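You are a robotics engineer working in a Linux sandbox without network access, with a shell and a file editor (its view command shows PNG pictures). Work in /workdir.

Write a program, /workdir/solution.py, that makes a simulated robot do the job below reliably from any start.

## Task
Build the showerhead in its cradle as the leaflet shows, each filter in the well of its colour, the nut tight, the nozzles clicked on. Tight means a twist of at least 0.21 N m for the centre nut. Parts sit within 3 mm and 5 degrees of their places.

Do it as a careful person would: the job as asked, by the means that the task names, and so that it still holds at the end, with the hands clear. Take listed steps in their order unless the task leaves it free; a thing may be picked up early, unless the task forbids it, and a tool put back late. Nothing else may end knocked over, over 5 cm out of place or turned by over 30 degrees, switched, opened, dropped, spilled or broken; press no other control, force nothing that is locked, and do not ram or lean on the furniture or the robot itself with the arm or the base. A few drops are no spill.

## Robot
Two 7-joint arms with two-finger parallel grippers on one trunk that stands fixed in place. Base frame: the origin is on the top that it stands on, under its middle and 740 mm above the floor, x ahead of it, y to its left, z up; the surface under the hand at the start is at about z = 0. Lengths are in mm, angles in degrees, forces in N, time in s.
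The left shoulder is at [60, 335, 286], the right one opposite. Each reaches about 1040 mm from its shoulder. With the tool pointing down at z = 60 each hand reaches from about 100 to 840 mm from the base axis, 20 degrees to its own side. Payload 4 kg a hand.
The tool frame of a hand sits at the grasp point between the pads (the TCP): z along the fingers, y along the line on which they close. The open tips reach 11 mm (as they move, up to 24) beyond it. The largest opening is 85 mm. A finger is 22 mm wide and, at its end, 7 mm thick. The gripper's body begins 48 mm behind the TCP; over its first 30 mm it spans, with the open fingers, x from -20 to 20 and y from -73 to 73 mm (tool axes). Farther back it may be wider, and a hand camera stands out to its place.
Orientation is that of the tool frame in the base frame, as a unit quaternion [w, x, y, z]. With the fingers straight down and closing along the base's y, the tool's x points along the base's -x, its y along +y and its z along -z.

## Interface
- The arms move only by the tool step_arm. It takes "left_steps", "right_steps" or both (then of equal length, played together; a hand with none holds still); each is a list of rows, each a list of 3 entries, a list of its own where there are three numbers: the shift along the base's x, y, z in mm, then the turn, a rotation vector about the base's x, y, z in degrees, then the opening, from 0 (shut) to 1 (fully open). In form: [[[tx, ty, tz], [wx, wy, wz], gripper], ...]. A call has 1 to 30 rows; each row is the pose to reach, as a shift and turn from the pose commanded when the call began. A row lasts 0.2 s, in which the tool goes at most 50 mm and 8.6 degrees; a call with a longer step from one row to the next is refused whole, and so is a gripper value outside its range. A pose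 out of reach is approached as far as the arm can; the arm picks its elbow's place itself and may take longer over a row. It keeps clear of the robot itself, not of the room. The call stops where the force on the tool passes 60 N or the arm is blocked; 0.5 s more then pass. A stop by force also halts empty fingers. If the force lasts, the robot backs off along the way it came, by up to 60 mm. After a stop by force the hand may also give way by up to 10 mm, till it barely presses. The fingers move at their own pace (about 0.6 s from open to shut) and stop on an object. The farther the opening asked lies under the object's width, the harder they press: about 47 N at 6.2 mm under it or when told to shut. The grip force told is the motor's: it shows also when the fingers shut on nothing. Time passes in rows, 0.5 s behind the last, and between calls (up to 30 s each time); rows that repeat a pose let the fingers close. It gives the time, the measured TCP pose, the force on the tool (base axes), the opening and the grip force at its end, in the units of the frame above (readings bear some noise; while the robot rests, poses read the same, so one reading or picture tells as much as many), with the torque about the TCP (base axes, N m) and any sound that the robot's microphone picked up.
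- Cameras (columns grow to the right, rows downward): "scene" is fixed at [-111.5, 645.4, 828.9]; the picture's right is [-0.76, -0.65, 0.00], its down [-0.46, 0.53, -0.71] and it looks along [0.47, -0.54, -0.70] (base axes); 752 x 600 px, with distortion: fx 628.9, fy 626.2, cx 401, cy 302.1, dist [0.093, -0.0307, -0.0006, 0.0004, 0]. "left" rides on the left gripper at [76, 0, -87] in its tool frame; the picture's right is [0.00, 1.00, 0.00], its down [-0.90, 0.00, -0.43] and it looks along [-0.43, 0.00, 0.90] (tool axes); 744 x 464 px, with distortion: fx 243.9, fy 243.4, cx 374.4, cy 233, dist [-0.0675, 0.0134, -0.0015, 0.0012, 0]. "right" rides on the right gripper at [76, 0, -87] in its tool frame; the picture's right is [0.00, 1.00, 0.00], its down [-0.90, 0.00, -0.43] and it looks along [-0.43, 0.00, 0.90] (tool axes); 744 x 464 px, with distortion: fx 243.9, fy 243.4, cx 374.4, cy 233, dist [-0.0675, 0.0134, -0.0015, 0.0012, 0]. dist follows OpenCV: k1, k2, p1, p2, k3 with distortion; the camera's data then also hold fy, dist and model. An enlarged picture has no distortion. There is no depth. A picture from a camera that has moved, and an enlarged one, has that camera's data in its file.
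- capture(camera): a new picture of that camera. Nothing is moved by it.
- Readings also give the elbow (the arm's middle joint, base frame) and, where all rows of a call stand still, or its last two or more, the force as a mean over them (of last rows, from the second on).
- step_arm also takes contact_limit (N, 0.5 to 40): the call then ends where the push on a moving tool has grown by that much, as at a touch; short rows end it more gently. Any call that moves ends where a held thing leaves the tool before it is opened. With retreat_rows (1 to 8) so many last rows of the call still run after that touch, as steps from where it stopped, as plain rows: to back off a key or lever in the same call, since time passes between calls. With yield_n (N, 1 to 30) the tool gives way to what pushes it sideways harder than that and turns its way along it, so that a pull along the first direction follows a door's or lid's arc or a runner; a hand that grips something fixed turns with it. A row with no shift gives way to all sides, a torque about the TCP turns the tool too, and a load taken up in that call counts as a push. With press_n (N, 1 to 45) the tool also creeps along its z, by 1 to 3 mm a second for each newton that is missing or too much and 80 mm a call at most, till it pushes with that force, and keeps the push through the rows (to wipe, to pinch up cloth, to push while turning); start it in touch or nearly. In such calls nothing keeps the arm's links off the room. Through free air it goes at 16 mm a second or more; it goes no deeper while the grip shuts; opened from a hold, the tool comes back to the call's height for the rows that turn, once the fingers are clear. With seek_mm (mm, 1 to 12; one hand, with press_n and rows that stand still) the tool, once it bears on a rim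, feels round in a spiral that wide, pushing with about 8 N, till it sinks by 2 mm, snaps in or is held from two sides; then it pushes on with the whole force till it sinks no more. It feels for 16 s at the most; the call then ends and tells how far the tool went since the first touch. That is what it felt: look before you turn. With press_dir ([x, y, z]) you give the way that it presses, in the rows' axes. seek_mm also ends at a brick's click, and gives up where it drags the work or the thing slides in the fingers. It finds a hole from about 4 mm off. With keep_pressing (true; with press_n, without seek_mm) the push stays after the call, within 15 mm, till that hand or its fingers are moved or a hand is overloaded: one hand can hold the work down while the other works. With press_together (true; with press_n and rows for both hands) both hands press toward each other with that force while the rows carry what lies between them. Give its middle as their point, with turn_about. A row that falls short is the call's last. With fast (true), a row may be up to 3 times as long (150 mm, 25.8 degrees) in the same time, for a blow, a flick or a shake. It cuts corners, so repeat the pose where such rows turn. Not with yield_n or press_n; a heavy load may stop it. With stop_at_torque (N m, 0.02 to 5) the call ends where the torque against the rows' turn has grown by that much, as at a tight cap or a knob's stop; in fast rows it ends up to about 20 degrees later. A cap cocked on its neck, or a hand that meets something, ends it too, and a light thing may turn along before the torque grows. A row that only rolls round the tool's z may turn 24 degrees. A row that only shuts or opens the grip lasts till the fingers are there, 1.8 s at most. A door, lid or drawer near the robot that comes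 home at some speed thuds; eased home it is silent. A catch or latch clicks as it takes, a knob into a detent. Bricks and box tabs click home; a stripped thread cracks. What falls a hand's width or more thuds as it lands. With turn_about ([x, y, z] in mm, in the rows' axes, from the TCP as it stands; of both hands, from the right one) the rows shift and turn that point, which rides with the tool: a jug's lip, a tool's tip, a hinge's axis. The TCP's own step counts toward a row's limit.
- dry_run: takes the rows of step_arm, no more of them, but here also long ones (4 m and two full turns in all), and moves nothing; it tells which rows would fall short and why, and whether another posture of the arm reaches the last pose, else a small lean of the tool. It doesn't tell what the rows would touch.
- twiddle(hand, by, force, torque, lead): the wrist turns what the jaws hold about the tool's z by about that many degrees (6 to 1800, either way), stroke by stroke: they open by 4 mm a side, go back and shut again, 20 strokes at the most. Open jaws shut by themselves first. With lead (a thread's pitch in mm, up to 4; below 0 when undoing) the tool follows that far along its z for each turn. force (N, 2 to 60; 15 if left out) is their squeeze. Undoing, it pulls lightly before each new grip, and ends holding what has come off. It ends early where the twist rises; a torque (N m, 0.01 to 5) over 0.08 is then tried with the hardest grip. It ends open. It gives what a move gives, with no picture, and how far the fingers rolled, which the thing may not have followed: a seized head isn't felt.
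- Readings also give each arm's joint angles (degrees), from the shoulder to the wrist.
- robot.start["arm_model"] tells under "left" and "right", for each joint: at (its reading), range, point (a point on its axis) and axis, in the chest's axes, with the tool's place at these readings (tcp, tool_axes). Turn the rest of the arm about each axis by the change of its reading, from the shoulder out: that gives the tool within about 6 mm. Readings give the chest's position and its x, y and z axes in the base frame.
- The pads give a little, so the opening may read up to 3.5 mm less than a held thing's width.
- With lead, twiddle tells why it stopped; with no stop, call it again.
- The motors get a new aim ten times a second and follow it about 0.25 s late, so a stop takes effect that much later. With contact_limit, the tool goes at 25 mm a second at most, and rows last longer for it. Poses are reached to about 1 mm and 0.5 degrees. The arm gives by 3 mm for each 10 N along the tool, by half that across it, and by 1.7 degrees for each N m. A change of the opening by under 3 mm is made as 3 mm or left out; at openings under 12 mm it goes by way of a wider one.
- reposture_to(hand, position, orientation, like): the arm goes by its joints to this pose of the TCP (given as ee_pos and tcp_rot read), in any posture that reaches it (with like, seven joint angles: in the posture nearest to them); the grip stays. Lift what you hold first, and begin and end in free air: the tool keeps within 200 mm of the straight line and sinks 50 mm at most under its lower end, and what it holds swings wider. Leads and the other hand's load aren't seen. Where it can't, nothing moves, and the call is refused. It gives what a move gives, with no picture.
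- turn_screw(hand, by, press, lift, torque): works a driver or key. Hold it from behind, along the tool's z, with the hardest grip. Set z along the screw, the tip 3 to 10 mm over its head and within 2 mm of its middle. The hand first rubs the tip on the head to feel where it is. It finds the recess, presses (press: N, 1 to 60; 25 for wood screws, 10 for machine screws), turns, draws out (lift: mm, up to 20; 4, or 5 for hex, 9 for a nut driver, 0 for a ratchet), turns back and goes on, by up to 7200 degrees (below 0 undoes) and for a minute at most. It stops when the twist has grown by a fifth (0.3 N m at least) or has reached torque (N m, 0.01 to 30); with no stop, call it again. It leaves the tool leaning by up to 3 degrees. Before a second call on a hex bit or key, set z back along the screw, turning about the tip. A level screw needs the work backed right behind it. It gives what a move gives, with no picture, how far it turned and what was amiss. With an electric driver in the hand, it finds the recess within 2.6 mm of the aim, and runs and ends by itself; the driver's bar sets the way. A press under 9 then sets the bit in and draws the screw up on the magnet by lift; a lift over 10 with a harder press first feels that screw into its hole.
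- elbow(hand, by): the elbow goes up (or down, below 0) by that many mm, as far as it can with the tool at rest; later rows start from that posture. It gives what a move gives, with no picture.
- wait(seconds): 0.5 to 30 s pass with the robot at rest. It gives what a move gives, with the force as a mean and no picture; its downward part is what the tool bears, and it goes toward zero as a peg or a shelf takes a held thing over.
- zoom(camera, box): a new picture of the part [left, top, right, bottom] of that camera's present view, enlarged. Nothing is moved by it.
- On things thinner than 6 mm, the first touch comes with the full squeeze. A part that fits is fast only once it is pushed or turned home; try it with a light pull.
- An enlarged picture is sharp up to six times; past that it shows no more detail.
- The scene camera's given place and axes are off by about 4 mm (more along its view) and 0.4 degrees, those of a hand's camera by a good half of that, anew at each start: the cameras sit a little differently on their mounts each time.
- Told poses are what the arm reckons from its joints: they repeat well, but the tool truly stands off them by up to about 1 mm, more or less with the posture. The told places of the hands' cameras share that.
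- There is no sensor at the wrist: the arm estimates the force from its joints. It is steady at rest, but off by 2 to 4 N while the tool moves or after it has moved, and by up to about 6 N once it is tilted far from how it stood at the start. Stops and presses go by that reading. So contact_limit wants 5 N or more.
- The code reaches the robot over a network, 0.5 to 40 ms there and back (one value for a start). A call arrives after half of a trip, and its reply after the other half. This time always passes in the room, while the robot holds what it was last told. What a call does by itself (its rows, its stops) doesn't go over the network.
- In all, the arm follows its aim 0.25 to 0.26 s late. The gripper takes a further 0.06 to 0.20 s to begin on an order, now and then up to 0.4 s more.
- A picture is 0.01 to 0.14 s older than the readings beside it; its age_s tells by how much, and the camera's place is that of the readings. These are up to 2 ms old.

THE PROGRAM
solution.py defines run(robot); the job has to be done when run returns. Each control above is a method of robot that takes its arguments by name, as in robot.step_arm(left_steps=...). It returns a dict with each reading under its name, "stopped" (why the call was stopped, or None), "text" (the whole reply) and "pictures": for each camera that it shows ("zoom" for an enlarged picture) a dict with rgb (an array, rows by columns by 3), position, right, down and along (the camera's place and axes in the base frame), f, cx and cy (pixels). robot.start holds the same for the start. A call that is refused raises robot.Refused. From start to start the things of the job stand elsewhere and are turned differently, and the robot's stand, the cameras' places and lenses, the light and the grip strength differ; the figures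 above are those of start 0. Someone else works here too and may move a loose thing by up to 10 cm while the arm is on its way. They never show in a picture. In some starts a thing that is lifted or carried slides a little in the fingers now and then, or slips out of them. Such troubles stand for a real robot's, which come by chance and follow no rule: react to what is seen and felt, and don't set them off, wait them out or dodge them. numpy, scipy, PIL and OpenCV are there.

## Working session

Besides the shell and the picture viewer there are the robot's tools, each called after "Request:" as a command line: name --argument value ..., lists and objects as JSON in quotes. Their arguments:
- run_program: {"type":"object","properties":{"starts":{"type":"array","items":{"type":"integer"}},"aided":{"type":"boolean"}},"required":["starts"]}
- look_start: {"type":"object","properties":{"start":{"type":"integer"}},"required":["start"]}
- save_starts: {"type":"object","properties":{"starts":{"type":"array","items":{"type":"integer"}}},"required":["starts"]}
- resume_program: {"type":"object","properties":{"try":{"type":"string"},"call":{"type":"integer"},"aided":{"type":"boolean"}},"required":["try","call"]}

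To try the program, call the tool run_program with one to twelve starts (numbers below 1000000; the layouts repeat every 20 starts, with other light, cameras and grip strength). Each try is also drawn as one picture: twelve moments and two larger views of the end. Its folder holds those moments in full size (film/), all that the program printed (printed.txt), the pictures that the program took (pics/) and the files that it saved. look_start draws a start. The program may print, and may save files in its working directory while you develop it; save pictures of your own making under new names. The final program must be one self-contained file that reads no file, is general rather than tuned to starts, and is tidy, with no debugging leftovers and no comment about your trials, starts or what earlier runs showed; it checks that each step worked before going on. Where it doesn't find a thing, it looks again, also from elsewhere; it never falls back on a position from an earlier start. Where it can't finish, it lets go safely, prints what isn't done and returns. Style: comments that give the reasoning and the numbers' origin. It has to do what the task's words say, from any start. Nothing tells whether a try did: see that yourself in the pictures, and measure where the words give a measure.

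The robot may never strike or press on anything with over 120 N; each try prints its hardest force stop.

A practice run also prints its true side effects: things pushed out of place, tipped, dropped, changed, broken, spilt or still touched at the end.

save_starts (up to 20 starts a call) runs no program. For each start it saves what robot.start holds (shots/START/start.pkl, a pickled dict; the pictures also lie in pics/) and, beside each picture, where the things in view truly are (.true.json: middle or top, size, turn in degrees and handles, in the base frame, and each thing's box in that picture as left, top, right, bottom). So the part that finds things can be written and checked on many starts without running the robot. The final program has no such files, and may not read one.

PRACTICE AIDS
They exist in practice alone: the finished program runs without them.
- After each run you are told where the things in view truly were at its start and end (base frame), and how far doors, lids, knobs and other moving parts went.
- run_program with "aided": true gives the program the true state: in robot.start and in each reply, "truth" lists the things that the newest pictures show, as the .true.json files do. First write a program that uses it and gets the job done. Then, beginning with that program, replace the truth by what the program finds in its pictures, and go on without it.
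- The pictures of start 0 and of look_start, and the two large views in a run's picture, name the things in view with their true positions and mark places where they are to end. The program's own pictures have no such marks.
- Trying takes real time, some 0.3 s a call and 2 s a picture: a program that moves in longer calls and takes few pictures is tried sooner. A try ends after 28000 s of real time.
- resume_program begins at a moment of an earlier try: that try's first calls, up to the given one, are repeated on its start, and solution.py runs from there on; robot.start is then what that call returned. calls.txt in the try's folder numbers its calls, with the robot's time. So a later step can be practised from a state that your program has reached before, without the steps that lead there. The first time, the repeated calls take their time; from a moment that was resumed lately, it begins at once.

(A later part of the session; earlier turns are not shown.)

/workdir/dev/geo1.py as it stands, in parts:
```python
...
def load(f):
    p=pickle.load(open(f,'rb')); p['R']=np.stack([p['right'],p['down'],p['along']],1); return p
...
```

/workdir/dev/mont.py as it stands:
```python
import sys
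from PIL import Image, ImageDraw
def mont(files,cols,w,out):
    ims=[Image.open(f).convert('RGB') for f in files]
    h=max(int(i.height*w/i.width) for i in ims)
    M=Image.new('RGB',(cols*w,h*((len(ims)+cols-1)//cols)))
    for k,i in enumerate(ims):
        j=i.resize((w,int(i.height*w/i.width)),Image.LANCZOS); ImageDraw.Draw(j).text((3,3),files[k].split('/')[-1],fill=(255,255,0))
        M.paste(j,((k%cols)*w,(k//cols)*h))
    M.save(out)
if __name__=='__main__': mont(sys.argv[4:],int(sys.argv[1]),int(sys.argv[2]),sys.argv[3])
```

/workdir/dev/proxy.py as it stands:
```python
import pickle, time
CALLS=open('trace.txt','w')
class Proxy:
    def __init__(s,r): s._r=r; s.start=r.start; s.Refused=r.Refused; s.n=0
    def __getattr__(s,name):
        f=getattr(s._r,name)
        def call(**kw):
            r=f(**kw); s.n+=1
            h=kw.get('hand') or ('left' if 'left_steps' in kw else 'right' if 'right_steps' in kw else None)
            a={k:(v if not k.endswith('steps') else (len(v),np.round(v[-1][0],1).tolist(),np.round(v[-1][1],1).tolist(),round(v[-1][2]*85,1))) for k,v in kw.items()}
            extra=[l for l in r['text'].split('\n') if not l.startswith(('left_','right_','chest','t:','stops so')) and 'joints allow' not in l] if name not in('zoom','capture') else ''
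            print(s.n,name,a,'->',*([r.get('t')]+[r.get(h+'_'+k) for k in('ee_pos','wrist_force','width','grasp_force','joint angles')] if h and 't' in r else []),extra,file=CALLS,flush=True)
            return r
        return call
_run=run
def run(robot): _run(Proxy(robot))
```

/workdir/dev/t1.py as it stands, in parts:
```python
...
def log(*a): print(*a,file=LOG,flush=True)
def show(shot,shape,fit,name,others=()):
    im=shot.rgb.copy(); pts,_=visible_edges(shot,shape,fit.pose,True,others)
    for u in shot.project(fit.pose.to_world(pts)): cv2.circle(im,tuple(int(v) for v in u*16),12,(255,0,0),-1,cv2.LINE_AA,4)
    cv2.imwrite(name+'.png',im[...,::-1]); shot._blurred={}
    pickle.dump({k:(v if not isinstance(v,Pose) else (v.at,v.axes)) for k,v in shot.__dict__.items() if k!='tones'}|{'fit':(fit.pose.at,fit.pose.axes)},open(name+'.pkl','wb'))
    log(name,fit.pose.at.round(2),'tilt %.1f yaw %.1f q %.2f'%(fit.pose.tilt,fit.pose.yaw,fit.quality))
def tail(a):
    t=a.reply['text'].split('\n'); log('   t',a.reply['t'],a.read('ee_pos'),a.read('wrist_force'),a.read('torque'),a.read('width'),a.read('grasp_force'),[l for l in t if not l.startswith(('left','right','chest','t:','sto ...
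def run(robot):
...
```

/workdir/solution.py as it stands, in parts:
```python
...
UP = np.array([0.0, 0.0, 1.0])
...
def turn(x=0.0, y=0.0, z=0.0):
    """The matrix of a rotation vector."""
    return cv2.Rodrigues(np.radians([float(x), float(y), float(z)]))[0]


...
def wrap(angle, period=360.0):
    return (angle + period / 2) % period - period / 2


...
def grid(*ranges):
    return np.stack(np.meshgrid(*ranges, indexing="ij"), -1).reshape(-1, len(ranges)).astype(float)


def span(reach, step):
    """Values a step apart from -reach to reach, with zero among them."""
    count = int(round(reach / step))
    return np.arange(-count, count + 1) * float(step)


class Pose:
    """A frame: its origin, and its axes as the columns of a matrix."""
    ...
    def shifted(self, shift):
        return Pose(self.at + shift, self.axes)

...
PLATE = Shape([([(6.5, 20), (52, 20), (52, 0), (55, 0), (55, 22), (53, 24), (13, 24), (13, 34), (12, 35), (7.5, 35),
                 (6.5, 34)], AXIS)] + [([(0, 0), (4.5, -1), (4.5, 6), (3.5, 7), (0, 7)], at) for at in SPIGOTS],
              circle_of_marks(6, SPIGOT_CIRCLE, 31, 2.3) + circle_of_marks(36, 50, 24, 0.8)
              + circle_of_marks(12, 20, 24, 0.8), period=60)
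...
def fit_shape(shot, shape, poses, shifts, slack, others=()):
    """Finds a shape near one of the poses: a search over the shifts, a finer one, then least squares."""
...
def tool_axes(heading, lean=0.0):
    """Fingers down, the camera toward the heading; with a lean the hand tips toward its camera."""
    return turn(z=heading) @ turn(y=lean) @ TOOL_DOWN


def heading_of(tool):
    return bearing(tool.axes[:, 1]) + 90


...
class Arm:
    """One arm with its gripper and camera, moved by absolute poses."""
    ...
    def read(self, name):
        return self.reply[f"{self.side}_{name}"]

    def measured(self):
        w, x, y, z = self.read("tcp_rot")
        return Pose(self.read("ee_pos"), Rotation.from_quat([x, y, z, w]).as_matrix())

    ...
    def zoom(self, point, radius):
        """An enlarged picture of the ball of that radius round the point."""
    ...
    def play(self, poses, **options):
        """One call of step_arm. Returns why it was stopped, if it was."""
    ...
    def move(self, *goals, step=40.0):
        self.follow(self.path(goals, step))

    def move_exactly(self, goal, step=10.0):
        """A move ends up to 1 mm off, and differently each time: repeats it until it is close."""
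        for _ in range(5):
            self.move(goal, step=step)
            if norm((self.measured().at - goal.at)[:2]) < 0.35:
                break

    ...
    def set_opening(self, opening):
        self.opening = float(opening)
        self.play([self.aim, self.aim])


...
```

Request:
run_program --starts '[11]' --aided true

```text
start 11: the program crashed; ended at 387 s after 161 calls; force stops 0; side effects: none; picture: runs/009_start11/film.png
truly, at the start (base frame, mm): post seal middle [238.0, 161.0, 12.0], turned 156.0 degrees; cotton filter middle [406.0, 225.0, 12.0], turned -58.0 degrees; carbon filter middle [383.0, 172.0, 12.0], turned 121.0 degrees; citrus filter middle [222.0, -178.0, 12.0], turned 163.0 degrees; mineral filter middle [163.0, 50.0, 12.0], turned 20.0 degrees; diffuser disc middle [298.0, 265.0, 8.0], turned 3.0 degrees; spray plate middle [375.0, -249.0, 18.0], turned 67.0 degrees; nozzle middle [244.0, -354.0, 8.0], turned 40.0 degrees; nozzle middle [119.0, -198.0, 8.0], turned -29.0 degrees; nozzle middle [218.0, 16.0, 8.0], turned 140.0 degrees; nozzle middle [187.0, -67.0, 8.0], turned -123.0 degrees; nozzle middle [241.0, -231.0, 8.0], turned 98.0 degrees; nozzle middle [189.0, -249.0, 8.0], turned 66.0 degrees; centre nut middle [397.0, 77.0, 8.0], turned -32.0 degrees; hose clips box middle [760.0, -580.0, 35.0], turned -86.0 degrees; showerhead body middle [394.0, -50.0, 48.0], turned -90.0 degrees
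truly, at the end (base frame, mm): post seal middle [320.0, -49.0, 30.0], turned 157.0 degrees; cotton filter middle [342.0, -72.0, 30.0], turned -12.0 degrees; carbon filter middle [343.0, -26.0, 30.0], turned -104.0 degrees; citrus filter middle [298.0, -27.0, 30.0], turned 118.0 degrees; diffuser disc middle [320.0, -49.0, 50.0], turned 0.0 degrees; spray plate middle [320.0, -49.0, 55.0], turned 82.0 degrees; nozzle middle [244.0, -354.0, 8.0], turned 40.0 degrees; nozzle middle [119.0, -198.0, 8.0], turned -29.0 degrees; nozzle middle [218.0, 16.0, 8.0], turned 140.0 degrees; nozzle middle [187.0, -67.0, 8.0], turned -123.0 degrees; nozzle middle [241.0, -231.0, 8.0], turned 98.0 degrees; nozzle middle [189.0, -249.0, 8.0], turned 66.0 degrees; centre nut middle [320.0, -49.0, 81.0], turned -99.0 degrees; showerhead body middle [395.0, -50.0, 48.0], turned -90.0 degrees
Traceback (most recent call last):
  File "solution.py", line 669, in run
    def run(robot): _run(Proxy(robot))
                    ~~~~^^^^^^^^^^^^^^
  File "solution.py", line 611, in run
    a.move(Pose(p+UP*150,tool_axes(hd)),Pose(p+UP*(tipz+24+45),tool_axes(hd)))
    ~~~~~~^^^^^^^^^^^^^^^^^^^^^^^^^^^^^^^^^^^^^^^^^^^^^^^^^^^^^^^^^^^^^^^^^^^^
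  File "solution.py", line 564, in move
    self.follow(self.path(goals, step))
    ~~~~~~~~~~~^^^^^^^^^^^^^^^^^^^^^^^^
  File "solution.py", line 558, in follow
    raise Setback(stopped or f"the {self.side} arm fell short")
<run_path>.Setback: the left arm fell short
```

```bash
cd /workdir/runs; d=$(ls -d * | tail -1); sed 's/the force on the tool changed by as much as was asked; the commanded pose now lies on the row.s line, as far along as the tool got/TOUCH/' $d/log.txt | cut -c1-400; tail -2 $d/trace.txt | cut -c1-500
```

```text
True [ 0.64  0.64 -2.04] [-0.01  0.13  0.28]
True [ 1.88 -2.54 -3.33] [-0.01  0.07  0.11]
seal_0pre [238.27 161.35   0.41] tilt 0.1 yaw -4.6 q 0.88
  truth [238. 161.   0.] time 0.1
   t 22.2 [238.5, 161.6, 36.1] [-0.6, 0.8, -1.8] [-0.05, -0.24, 0.13] 20.4 1.4 []
seal_1held [319.44 -95.39 113.82] tilt 0.2 yaw -0.0 q 0.81
  grip [ 2.000e-02 -6.000e-02  3.584e+01] [ 0.003  0.007 -1.   ]
seal_2body [319.85 -49.74   0.  ] tilt 0.2 yaw -0.1 q 0.80
   t 30.2 [319.8, -49.5, 122.1] [-3.3, -0.2, -1.2] [0.15, -0.51, 0.12] 20.4 1.1 []
  tgt [319.9  -49.77  17.  ] [319.95 -49.79  35.84]
   t 36.0 [319.9, -49.8, 51.7] [-1.0, -0.6, -0.3] [0.11, -0.26, 0.21] 20.4 0.9 ["stopped in row 26 (right hand): TOUCH"]
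  bottom at [319.79 -49.83  15.86]
   t 37.1 [319.9, -50.0, 52.2] [-0.9, 0.0, 0.1] [0.09, -0.24, 0.21] 25.2 0.1 []
seal_3set [316.95 -46.4   19.43] tilt 1.8 yaw -0.0 q 0.11
carbon_0pre [3.8284e+02 1.7153e+02 1.1000e-01] tilt 0.1 yaw -13.8 q 0.94
  truth [383. 172.   0.] time 0.12
   t 50.3 [383.0, 172.0, 37.0] [-1.6, 0.0, 0.6] [0.11, -0.12, -0.03] 23.7 48.1 []
carbon_1held [286.92 -81.78 113.18] tilt 0.1 yaw -13.6 q 0.84
  grip [-4.700e-01  2.000e-02  3.678e+01] [ 0.003 -0.001 -1.   ]
carbon_2body [ 3.2053e+02 -4.9690e+01 -1.1000e-01] tilt 0.2 yaw 0.1 q 0.82
   t 59.8 [343.3, -27.0, 66.7] [0.0, -0.5, 0.3] [0.25, 0.0, -0.04] 23.7 48.3 []
  tgt [343.12 -27.1   16.99] [343.44 -26.75  36.78]
   t 61.7 [343.9, -26.9, 55.0] [-0.7, 0.6, 2.5] [-0.01, -0.04, -0.02] 23.7 47.5 ["stopped in row 7 (left hand): TOUCH"]
  bottom at [343.38 -27.33  18.22]
   t 62.9 [343.9, -26.9, 54.9] [-0.5, 0.4, 2.0] [-0.02, -0.02, -0.01] 29.3 0.0 []
carbon_3set [343.73 -26.47  18.85] tilt 0.8 yaw -13.6 q 0.96
citrus_0pre [ 221.92 -177.66   -0.  ] tilt 0.1 yaw -17.0 q 0.99
  truth [ 222. -178.    0.] time 0.11
   t 69.8 [222.0, -177.4, 36.6] [-1.0, 1.2, 1.8] [-0.11, -0.04, -0.05] 23.9 48.2 []
citrus_1held [288.05 -17.66 113.73] tilt 0.1 yaw -16.5 q 0.86
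  grip [-1.700e-01 -2.000e-02  3.646e+01] [ 0.001 -0.001 -1.   ]
citrus_2body [ 3.2082e+02 -5.0040e+01  9.0000e-02] tilt 0.0 yaw 0.1 q 0.84
   t 76.6 [298.4, -27.9, 66.7] [0.1, -0.1, 1.0] [0.04, -0.13, -0.03] 23.9 47.8 []
  tgt [298.13 -27.47  17.08] [298.23 -27.61  36.46]
   t 78.5 [298.0, -27.3, 54.7] [-0.4, 0.3, 1.8] [0.01, -0.16, 0.02] 23.9 47.9 ["stopped in row 7 (left hand): TOUCH"]
  bottom at [297.96 -27.19  18.24]
   t 79.7 [298.1, -27.3, 54.6] [-0.5, 0.5, 0.4] [0.07, -0.12, 0.09] 29.3 0.0 []
citrus_3set [297.96 -26.96  17.98] tilt 0.4 yaw -16.3 q 0.65
mineral_0pre [162.99  50.49   0.5 ] tilt 0.1 yaw 20.1 q 0.94
  truth [163.  50.   0.] time 0.12
   t 86.7 [163.0, 50.5, 36.7] [-0.7, 2.1, 3.5] [-0.08, -0.13, 0.01] 23.9 47.5 []
mineral_1held [352.68 -19.08 113.12] tilt 0.3 yaw 20.2 q 0.85
  grip [ 1.80e-01 -2.00e-02  3.66e+01] [-0.004  0.002 -1.   ]
mineral_2body [ 3.2042e+02 -5.0590e+01 -1.8000e-01] tilt 0.2 yaw 0.0 q 0.81
   t 98.1 [297.6, -73.2, 66.4] [0.1, 1.5, 1.5] [-0.06, 0.07, 0.0] 23.9 47.9 []
  tgt [297.84 -73.18  16.93] [297.95 -73.04  36.6 ]
   t 100.0 [297.6, -73.6, 54.6] [-0.6, 0.4, 3.5] [0.08, -0.03, -0.01] 23.9 47.6 ["stopped in row 7 (left hand): TOUCH"]
  bottom at [297.49 -73.74  18.  ]
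   t 101.5 [297.8, -72.7, 54.6] [-0.7, -0.4, 2.2] [0.13, -0.12, -0.02] 29.3 0.0 []
mineral_3set [297.68 -72.91  18.01] tilt 0.3 yaw 20.2 q 0.94
cotton_0pre [4.0634e+02 2.2472e+02 3.6000e-01] tilt 0.1 yaw -12.5 q 0.95
  truth [406. 225.   0.] time 0.13
   t 109.3 [406.4, 224.9, 37.0] [1.6, -0.6, 2.9] [0.12, 0.36, -0.03] 23.7 48.3 []
cotton_1held [288.42 -19.01 113.44] tilt 0.5 yaw -12.3 q 0.85
  grip [ 3.900e-01 -3.000e-02  3.678e+01] [-0.006  0.003 -1.   ]
cotton_2body [ 3.2085e+02 -4.9840e+01 -2.7000e-01] tilt 0.1 yaw 0.1 q 0.83
   t 115.8 [343.4, -72.4, 66.2] [0.1, 0.0, 2.6] [0.16, 0.09, -0.03] 23.7 47.9 []
  tgt [343.51 -72.43  16.75] [343.21 -72.17  36.78]
   t 117.8 [343.7, -72.4, 55.2] [0.6, -0.3, 2.2] [0.03, 0.05, 0.02] 23.7 48.0 ["stopped in row 7 (left hand): TOUCH"]
  bottom at [344.07 -72.69  18.42]
   t 118.9 [343.7, -72.4, 55.1] [0.3, -0.4, 1.8] [-0.06, 0.09, -0.02] 29.3 0.0 []
cotton_3set [343.77 -72.4   18.02] tilt 0.0 yaw -11.9 q 0.93
diff_0pre [297.87 265.27  -0.84] tilt 0.2 yaw -0.0 q 0.73
  truth [298. 265.   0.] time 0.11
   t 135.1 [298.1, 265.8, 29.7] [0.2, 0.0, -0.7] [-0.08, 0.05, 0.19] 23.9 48.2 []
diff_1held [ 321.62 -143.98  119.93] tilt 0.7 yaw 0.1 q 0.69
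  grip [-0.08 -0.03 29.57] [-0.015  0.001 -1.   ]
diff_2body [ 3.2028e+02 -4.9830e+01 -1.6000e-01] tilt 0.2 yaw -0.1 q 0.79
   t 146.0 [321.2, -49.8, 116.9] [-0.9, -1.2, 10.6] [0.05, -0.22, 0.27] 23.9 47.9 []
  tgt [320.37 -49.91  40.84] [320.41 -49.83  29.57]
   t 150.2 [320.2, -50.0, 71.7] [-2.0, 0.1, 0.3] [-0.03, -0.51, 0.23] 23.9 48.2 ["stopped in row 18 (right hand): TOUCH"]
  bottom at [320.17 -50.08  42.13]
   t 151.5 [319.8, -50.2, 71.6] [-1.8, 0.8, -1.4] [-0.09, -0.44, 0.29] 28.8 0.1 []
diff_3set [319.17 -50.44  41.44] tilt 0.6 yaw 0.1 q 0.76
plate_0pre [ 374.99 -248.43    0.38] tilt 0.1 yaw 6.9 q 0.71
  truth [ 375. -249.    0.] time 0.33
   t 159.8 [374.8, -248.4, 49.2] [-2.3, -0.5, 0.6] [0.08, -0.42, 0.29] 25.6 47.7 []
plate_1held [ 356.99 -137.59  102.2 ] tilt 0.3 yaw 29.7 q 0.72
  grip [-1.700e-01 -3.000e-02  4.886e+01] [-0.002  0.001 -1.   ]
plate_2body [319.75 -50.08  -0.72] tilt 0.1 yaw -0.1 q 0.83
   t 169.6 [319.5, -50.3, 115.2] [-1.8, -0.8, -0.7] [0.16, -0.07, 0.14] 25.6 47.7 []
  tgt [319.77 -50.14  37.28] [319.73 -49.97  48.86]
   t 172.6 [319.9, -49.5, 87.4] [-1.2, -1.0, 0.8] [0.11, -0.07, 0.33] 25.6 47.9 ["stopped in row 12 (right hand): TOUCH"]
  bottom at [319.75 -49.43  38.54]
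   t 173.9 [319.8, -49.5, 87.5] [-1.2, -1.2, 1.6] [0.23, -0.19, 0.24] 30.8 0.1 []
plate_3set [319.63 -49.52  38.3 ] tilt 0.2 yaw 30.2 q 0.71
nut_0pre [3.9722e+02 7.7550e+01 2.0000e-01] tilt 0.1 yaw 0.0 q 0.86
  truth [397.  77.   0.] time 0.08
   t 188.5 [397.5, 78.0, 27.6] [-0.1, 0.1, 3.2] [0.07, -0.11, 0.07] 28.0 48.2 []
nut_1held [294.72 -12.62 122.21] tilt 0.5 yaw -0.2 q 0.83
  grip [ 0.16  0.04 27.67] [-0.005 -0.001 -1.   ]
nut_2plate [319.99 -49.52  38.27] tilt 0.4 yaw 30.3 q 0.66
   t 194.2 [320.2, -49.3, 113.3] [0.3, 0.2, 1.2] [-0.03, 0.04, 0.05] 28.0 47.3 []
  tgt [320.16 -49.66  73.27] [320.11 -49.5   27.67]
   t 195.8 [320.2, -49.2, 108.1] [0.4, 0.4, 1.8] [0.0, 0.16, 0.02] 28.0 47.8 ["stopped in row 5 (left hand): TOUCH"]
  bottom at [320.36 -49.4   80.43]
   t 244.6 [320.8, -49.5, 105.6] [-0.6, -1.3, 0.4] [0.2, -0.14, 0.05] 41.6 0.1 ['fingers rolled: 720.0', 'strokes: 5']
[22.0, 47.5, -55.8, 99.2, 45.5, 58.5, 141.8]
nut_tw0 [320.66 -49.08  77.78] tilt 0.3 yaw -0.0 q 0.82
   t 302.7 [321.0, -49.0, 103.8] [-1.3, -1.0, 0.4] [0.1, -0.24, 0.02] 41.6 0.1 ['fingers rolled: 720.0', 'strokes: 5']
[20.9, 49.1, -57.9, 98.8, 46.8, 59.9, 141.1]
nut_tw1 [320.71 -49.19  75.27] tilt 0.2 yaw 0.0 q 0.82
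   t 361.2 [320.9, -48.3, 103.3] [-0.4, 0.3, 0.5] [-0.04, 0.0, 0.0] 41.6 0.0 ['fingers rolled: 720.0', 'strokes: 5']
[21.0, 49.2, -58.1, 98.9, 47.3, 60.2, 140.5]
nut_tw2 [320.52 -49.37  73.07] tilt 0.2 yaw -0.0 q 0.80
   t 382.0 [320.6, -47.7, 103.6] [-0.2, 0.8, 0.3] [-0.18, 0.04, 0.11] 41.6 0.1 ['fingers rolled: 2.0', 'strokes: 2', 'stopped: the twist at the wrist rose to the torque asked for']
[45.6, 35.0, -13.7, 100.5, 10.0, 45.5, -1.4]
nut_tw3 [320.63 -49.96  73.26] tilt 0.2 yaw -0.1 q 0.80
nut_3set [320.17 -49.04  72.84] tilt 0.3 yaw 0.1 q 0.88
160 zoom {'camera': 'left', 'box': [312, 201, 436, 278]} -> 
161 step_arm {'left_steps': (10, [-76.4, -306.2, -67.9], [0.3, -0.7, -27.5], 44.0)} -> 387.4 [243.7, -354.4, 128.1] [-0.1, 0.5, 1.2] 44.4 0.0 [72.8, 70.5, -16.2, 18.6, 15.7, 91.6, 11.7] ['left hand out of reach, approached as far as the arm can: row 9 (row 9: the arm would meet the other arm; short by 17.0 mm and 0.0 degrees)']
```

```bash
cd /workdir/runs/009_start11; awk '$1>=100 && $1<=112' trace.txt | cut -c1-250; python3 /workdir/dev/mont.py 3 620 /tmp/a.png seal_1held.png seal_2body.png seal_3set.png citrus_3set.png diff_2body.png diff_3set.png plate_2body.png plate_3set.png nut_3set.png
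```

```text
100 step_arm {'right_steps': (1, [0.1, -0.1, 0.1], [-0.0, 0.0, -0.0], 44.0)} -> 133.0 [297.5, 265.3, 29.2] [-0.9, -0.8, 1.3] 44.4 0.1 [57.4, 63.7, -26.7, 57.9, 26.7, 63.7, 7.5] []
101 step_arm {'right_steps': (1, [0.1, -0.0, 0.1], [-0.0, 0.0, -0.0], 44.0)} -> 133.8 [297.9, 265.6, 29.5] [0.3, -0.1, -0.2] 44.4 0.2 [57.6, 63.8, -26.6, 57.4, 26.6, 64.2, 7.3] []
102 step_arm {'right_steps': (2, [0.0, 0.0, 0.0], [0.0, 0.0, 0.0], 0.0)} -> 135.1 [298.1, 265.8, 29.7] [0.2, 0.0, -0.7] 23.9 48.2 [57.6, 63.8, -26.6, 57.4, 26.6, 64.2, 7.3] []
103 step_arm {'right_steps': (15, [23.0, -410.2, 120.5], [0.0, -0.0, 0.1], 0.0)} -> 139.3 [321.8, -143.8, 149.8] [-2.6, -0.9, -1.3] 23.9 47.3 [6.6, 19.1, -35.9, 121.5, 16.2, 44.1, 36.9] []
104 zoom {'camera': 'right', 'box': [192, 174, 543, 393]} -> 
105 zoom {'camera': 'right', 'box': [200, 0, 535, 209]} -> 
106 step_arm {'right_steps': (3, [-0.7, 94.7, 0.1], [0.0, -0.0, 0.1], 0.0)} -> 141.9 [320.6, -51.3, 150.3] [-1.4, -1.1, 1.1] 23.9 48.2 [21.6, 25.8, -34.3, 111.2, 19.2, 48.8, 23.6] []
107 step_arm {'right_steps': (4, [-0.1, 0.4, -34.5], [0.0, -0.0, 0.1], 0.0)} -> 143.2 [320.9, -49.7, 118.4] [-0.1, -2.3, 7.9] 23.9 47.3 [24.1, 29.1, -31.9, 113.6, 22.6, 43.4, 20.7] []
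108 step_arm {'right_steps': (1, [-0.1, -0.0, -0.8], [0.1, 0.1, -0.0], 0.0)} -> 143.9 [320.9, -49.8, 118.2] [-0.1, -1.6, 8.2] 23.9 48.0 [24.0, 29.1, -31.9, 113.7, 22.6, 43.2, 20.9] []
109 step_arm {'right_steps': (1, [-0.1, -0.0, -0.8], [0.0, 0.1, -0.0], 0.0)} -> 144.6 [321.1, -49.8, 118.1] [-0.1, -1.8, 10.2] 23.9 47.5 [23.7, 29.2, -32.0, 113.6, 22.4, 43.2, 21.2] []
110 step_arm {'right_steps': (1, [-0.2, -0.0, -0.8], [0.0, 0.0, -0.0], 0.0)} -> 145.3 [321.2, -49.9, 117.9] [-0.1, -0.9, 9.3] 23.9 48.6 [23.5, 29.3, -32.1, 113.5, 22.1, 43.2, 21.1] []
111 step_arm {'right_steps': (1, [-0.2, 0.0, -0.7], [-0.0, -0.0, 0.0], 0.0)} -> 146.0 [321.2, -49.8, 116.9] [-0.9, -1.2, 10.6] 23.9 47.9 [23.6, 29.4, -32.0, 113.5, 22.2, 43.1, 21.1] []
112 step_arm {'right_steps': (18, [-0.2, -0.0, -51.6], [-0.0, -0.0, 0.0], 0.0), 'contact_limit': 8} -> 150.2 [320.2, -50.0, 71.7] [-2.0, 0.1, 0.3] 23.9 48.2 [27.1, 34.2, -27.6, 116.4, 26.6, 35.5, 17.0] ["stopped in row 18 (right hand): the force on t
```

View /tmp/a.png

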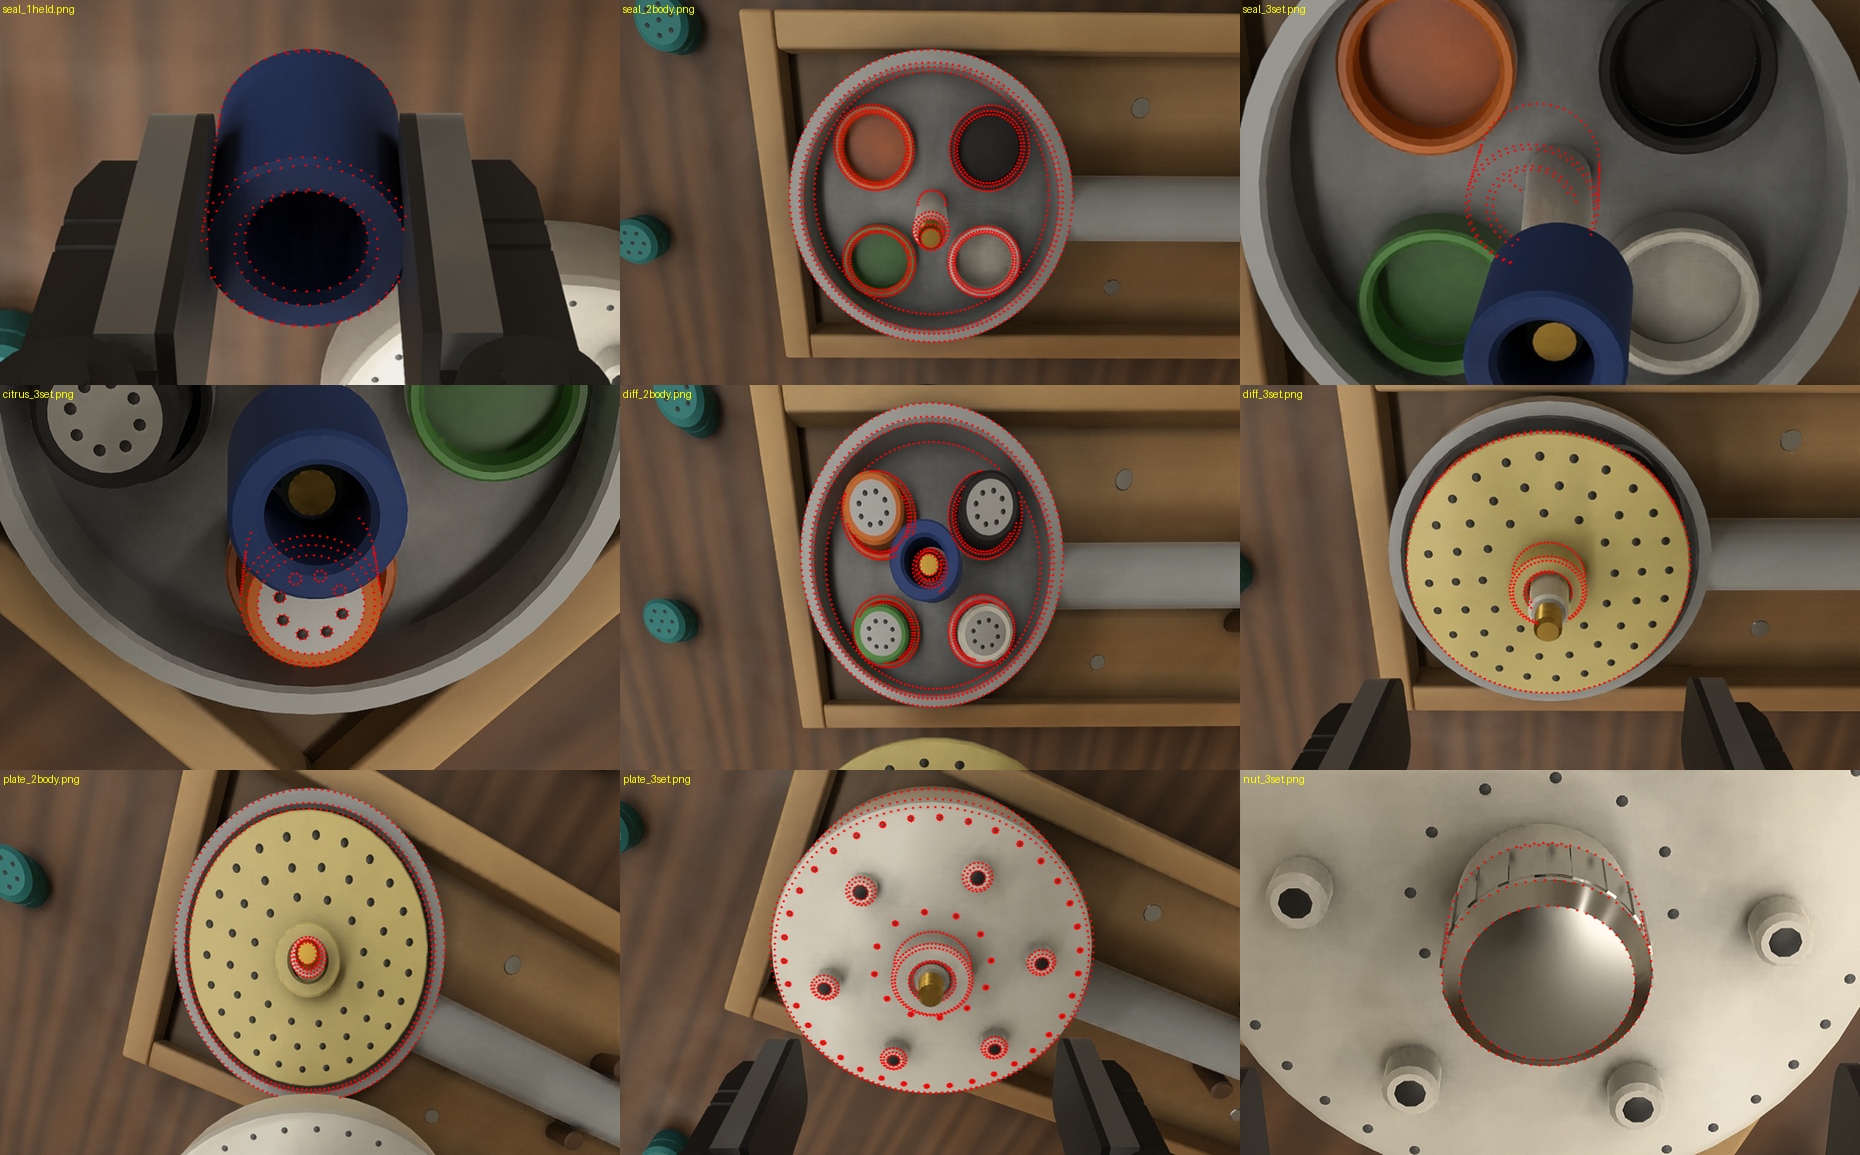

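```bash
cd /workdir; sed -n '1,/^def run/p' dev/t1.py | head -n -1 > dev/tcommon.py; cat >> dev/tcommon.py <<'EOF'
import types
def resume(robot,start,corr):
    st=pickle.load(open(f'/workdir/shots/{start}/start.pkl','rb')); robot.start=st
    A={h:Arm(robot,h) for h in('left','right')}; r=robot.wait(seconds=0.5)
    for h,a in A.items():
        a.reply=r; a.aim=a.measured(); a.opening=a.read('width') if a.read('width')<84 else 85; c=corr[h]; a.correction=Pose(c[:3],turn(*c[3:]))
    return A
EOF
cat > dev/t2.py <<'EOF'
def run(robot):
    A=resume(robot,11,{'left':[0.64,0.64,-2.04,-0.01,0.13,0.28],'right':[1.88,-2.54,-3.33,-0.01,0.07,0.11]})
    a=A['left']; hd=heading_of(a.aim); a.opening=40
    a.move_exactly(Pose([320.2,-49.1,101],tool_axes(hd))); tail(a); a.set_opening(0); tail(a)
    def step(d):
        a.play([Pose(a.aim.at,turn(z=-d)@a.aim.axes)]*2)
        log(round(wrap(hd-heading_of(a.aim)),1),round(wrap(hd-heading_of(a.measured())),1),a.read('torque'),a.read('wrist_force'),[l for l in a.reply['text'].split('\n') if not l.startswith(('left','right','chest','t:','stops'))])
    for d in [0.5]*6+[1]*4+[3]*6+[8]*6:
        step(d)
        if 'crack' in a.reply['text']: break
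    a.set_opening(40); tail(a); a.move(a.aim.shifted(UP*40))
    s=a.zoom(np.array([320,-50,55.]),66); f=fit_shape(s,PLATE,[Pose([320,-50,38],turn(z=30))],grid(span(3,1),span(3,1),[0]),[9,9,3,1,1,9]); show(s,PLATE,f,'plate')
EOF
cat dev/src/[1-5]*.py dev/tcommon.py dev/t2.py dev/proxy.py > solution.py
```

```text
(no output)
```

Request:
resume_program --try "009_start11" --call 160

```text
start 11: the program ran to its end; ended at 410 s after 28 calls; force stops 0; side effects: none; picture: runs/010_start11/film.png
truly, at the start (base frame, mm): post seal middle [238.0, 161.0, 12.0], turned 156.0 degrees; cotton filter middle [406.0, 225.0, 12.0], turned -58.0 degrees; carbon filter middle [383.0, 172.0, 12.0], turned 121.0 degrees; citrus filter middle [222.0, -178.0, 12.0], turned 163.0 degrees; mineral filter middle [163.0, 50.0, 12.0], turned 20.0 degrees; diffuser disc middle [298.0, 265.0, 8.0], turned 3.0 degrees; spray plate middle [375.0, -249.0, 18.0], turned 67.0 degrees; nozzle middle [244.0, -354.0, 8.0], turned 40.0 degrees; nozzle middle [119.0, -198.0, 8.0], turned -29.0 degrees; nozzle middle [218.0, 16.0, 8.0], turned 140.0 degrees; nozzle middle [187.0, -67.0, 8.0], turned -123.0 degrees; nozzle middle [241.0, -231.0, 8.0], turned 98.0 degrees; nozzle middle [189.0, -249.0, 8.0], turned 66.0 degrees; centre nut middle [397.0, 77.0, 8.0], turned -32.0 degrees; hose clips box middle [760.0, -580.0, 35.0], turned -86.0 degrees; showerhead body middle [394.0, -50.0, 48.0], turned -90.0 degrees
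truly, at the end (base frame, mm): post seal middle [320.0, -49.0, 30.0], turned 157.0 degrees; cotton filter middle [342.0, -72.0, 30.0], turned -12.0 degrees; carbon filter middle [343.0, -26.0, 30.0], turned -104.0 degrees; citrus filter middle [299.0, -27.0, 30.0], turned 118.0 degrees; diffuser disc middle [321.0, -49.0, 50.0], turned 0.0 degrees; spray plate middle [321.0, -49.0, 55.0], turned 82.0 degrees; nozzle middle [244.0, -354.0, 8.0], turned 40.0 degrees; nozzle middle [119.0, -198.0, 8.0], turned -29.0 degrees; nozzle middle [218.0, 16.0, 8.0], turned 140.0 degrees; nozzle middle [187.0, -67.0, 8.0], turned -123.0 degrees; nozzle middle [241.0, -231.0, 8.0], turned 98.0 degrees; nozzle middle [189.0, -249.0, 8.0], turned 66.0 degrees; centre nut middle [320.0, -49.0, 81.0], turned -107.0 degrees; showerhead body middle [395.0, -50.0, 48.0], turned -91.0 degrees
```

```bash
cd /workdir/runs; d=$(ls -d * | tail -1); cut -c1-200 $d/log.txt
```

```text
   t 386.8 [320.2, -49.0, 100.7] [-1.3, 0.9, 1.2] [-0.15, -0.27, 0.03] 40.5 0.1 []
   t 388.1 [320.2, -49.1, 101.7] [-1.3, 0.7, 0.5] [-0.06, -0.3, -0.04] 27.6 48.0 []
0.5 0.0 [-0.03, -0.15, -0.06] [-1.4, 0.7, 1.4] []
1.0 0.2 [-0.06, -0.28, 0.25] [-1.5, 0.7, 0.6] []
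1.5 0.4 [-0.03, -0.24, 0.33] [-1.8, 0.5, 0.9] []
2.0 0.7 [-0.07, -0.27, 0.46] [-1.8, 0.3, 0.4] []
2.5 1.5 [-0.08, -0.3, 0.49] [-1.9, 0.0, 0.3] []
3.0 1.7 [-0.06, -0.31, 0.48] [-2.1, 0.2, 0.4] []
4.0 3.0 [-0.1, -0.25, 0.51] [-1.7, 0.1, 0.8] []
5.0 3.9 [0.04, -0.19, 0.53] [-1.6, 0.1, 1.2] []
6.0 4.8 [-0.01, -0.08, 0.49] [-1.1, 0.0, 1.2] []
7.0 6.0 [-0.11, -0.1, 0.46] [-1.1, 0.8, 1.6] []
10.0 8.8 [0.05, -0.19, 0.47] [-1.3, 0.1, 1.3] []
13.0 12.3 [0.03, -0.29, 0.4] [-2.5, -0.3, 1.6] []
16.0 15.1 [0.03, -0.18, 0.34] [-2.1, -0.3, 0.9] []
19.0 18.4 [0.17, -0.16, 0.17] [-1.9, -0.5, 1.1] []
22.0 21.3 [0.08, -0.23, 0.27] [-1.7, -0.9, 0.5] []
25.0 24.1 [0.11, -0.02, 0.38] [-1.0, -0.9, 0.2] []
33.0 31.8 [-0.13, 0.25, 0.48] [-0.7, 1.0, 0.9] []
41.0 40.1 [-0.34, 0.28, 0.42] [0.8, 2.2, 1.2] []
49.0 48.1 [-0.22, 0.15, 0.28] [-0.2, 1.0, 2.7] []
57.0 56.4 [-0.15, -0.21, 0.3] [-0.6, 0.8, 1.8] []
65.0 63.7 [0.02, -0.25, 0.52] [-1.5, 0.2, 2.2] []
73.0 71.9 [0.01, -0.16, 0.48] [-1.4, 0.0, 2.2] []
   t 409.2 [320.3, -49.2, 101.6] [-0.7, -0.1, 2.0] [0.0, -0.08, -0.04] 39.6 0.1 []
plate [319.34 -50.2   40.61] tilt 0.3 yaw 21.9 q 0.48
```

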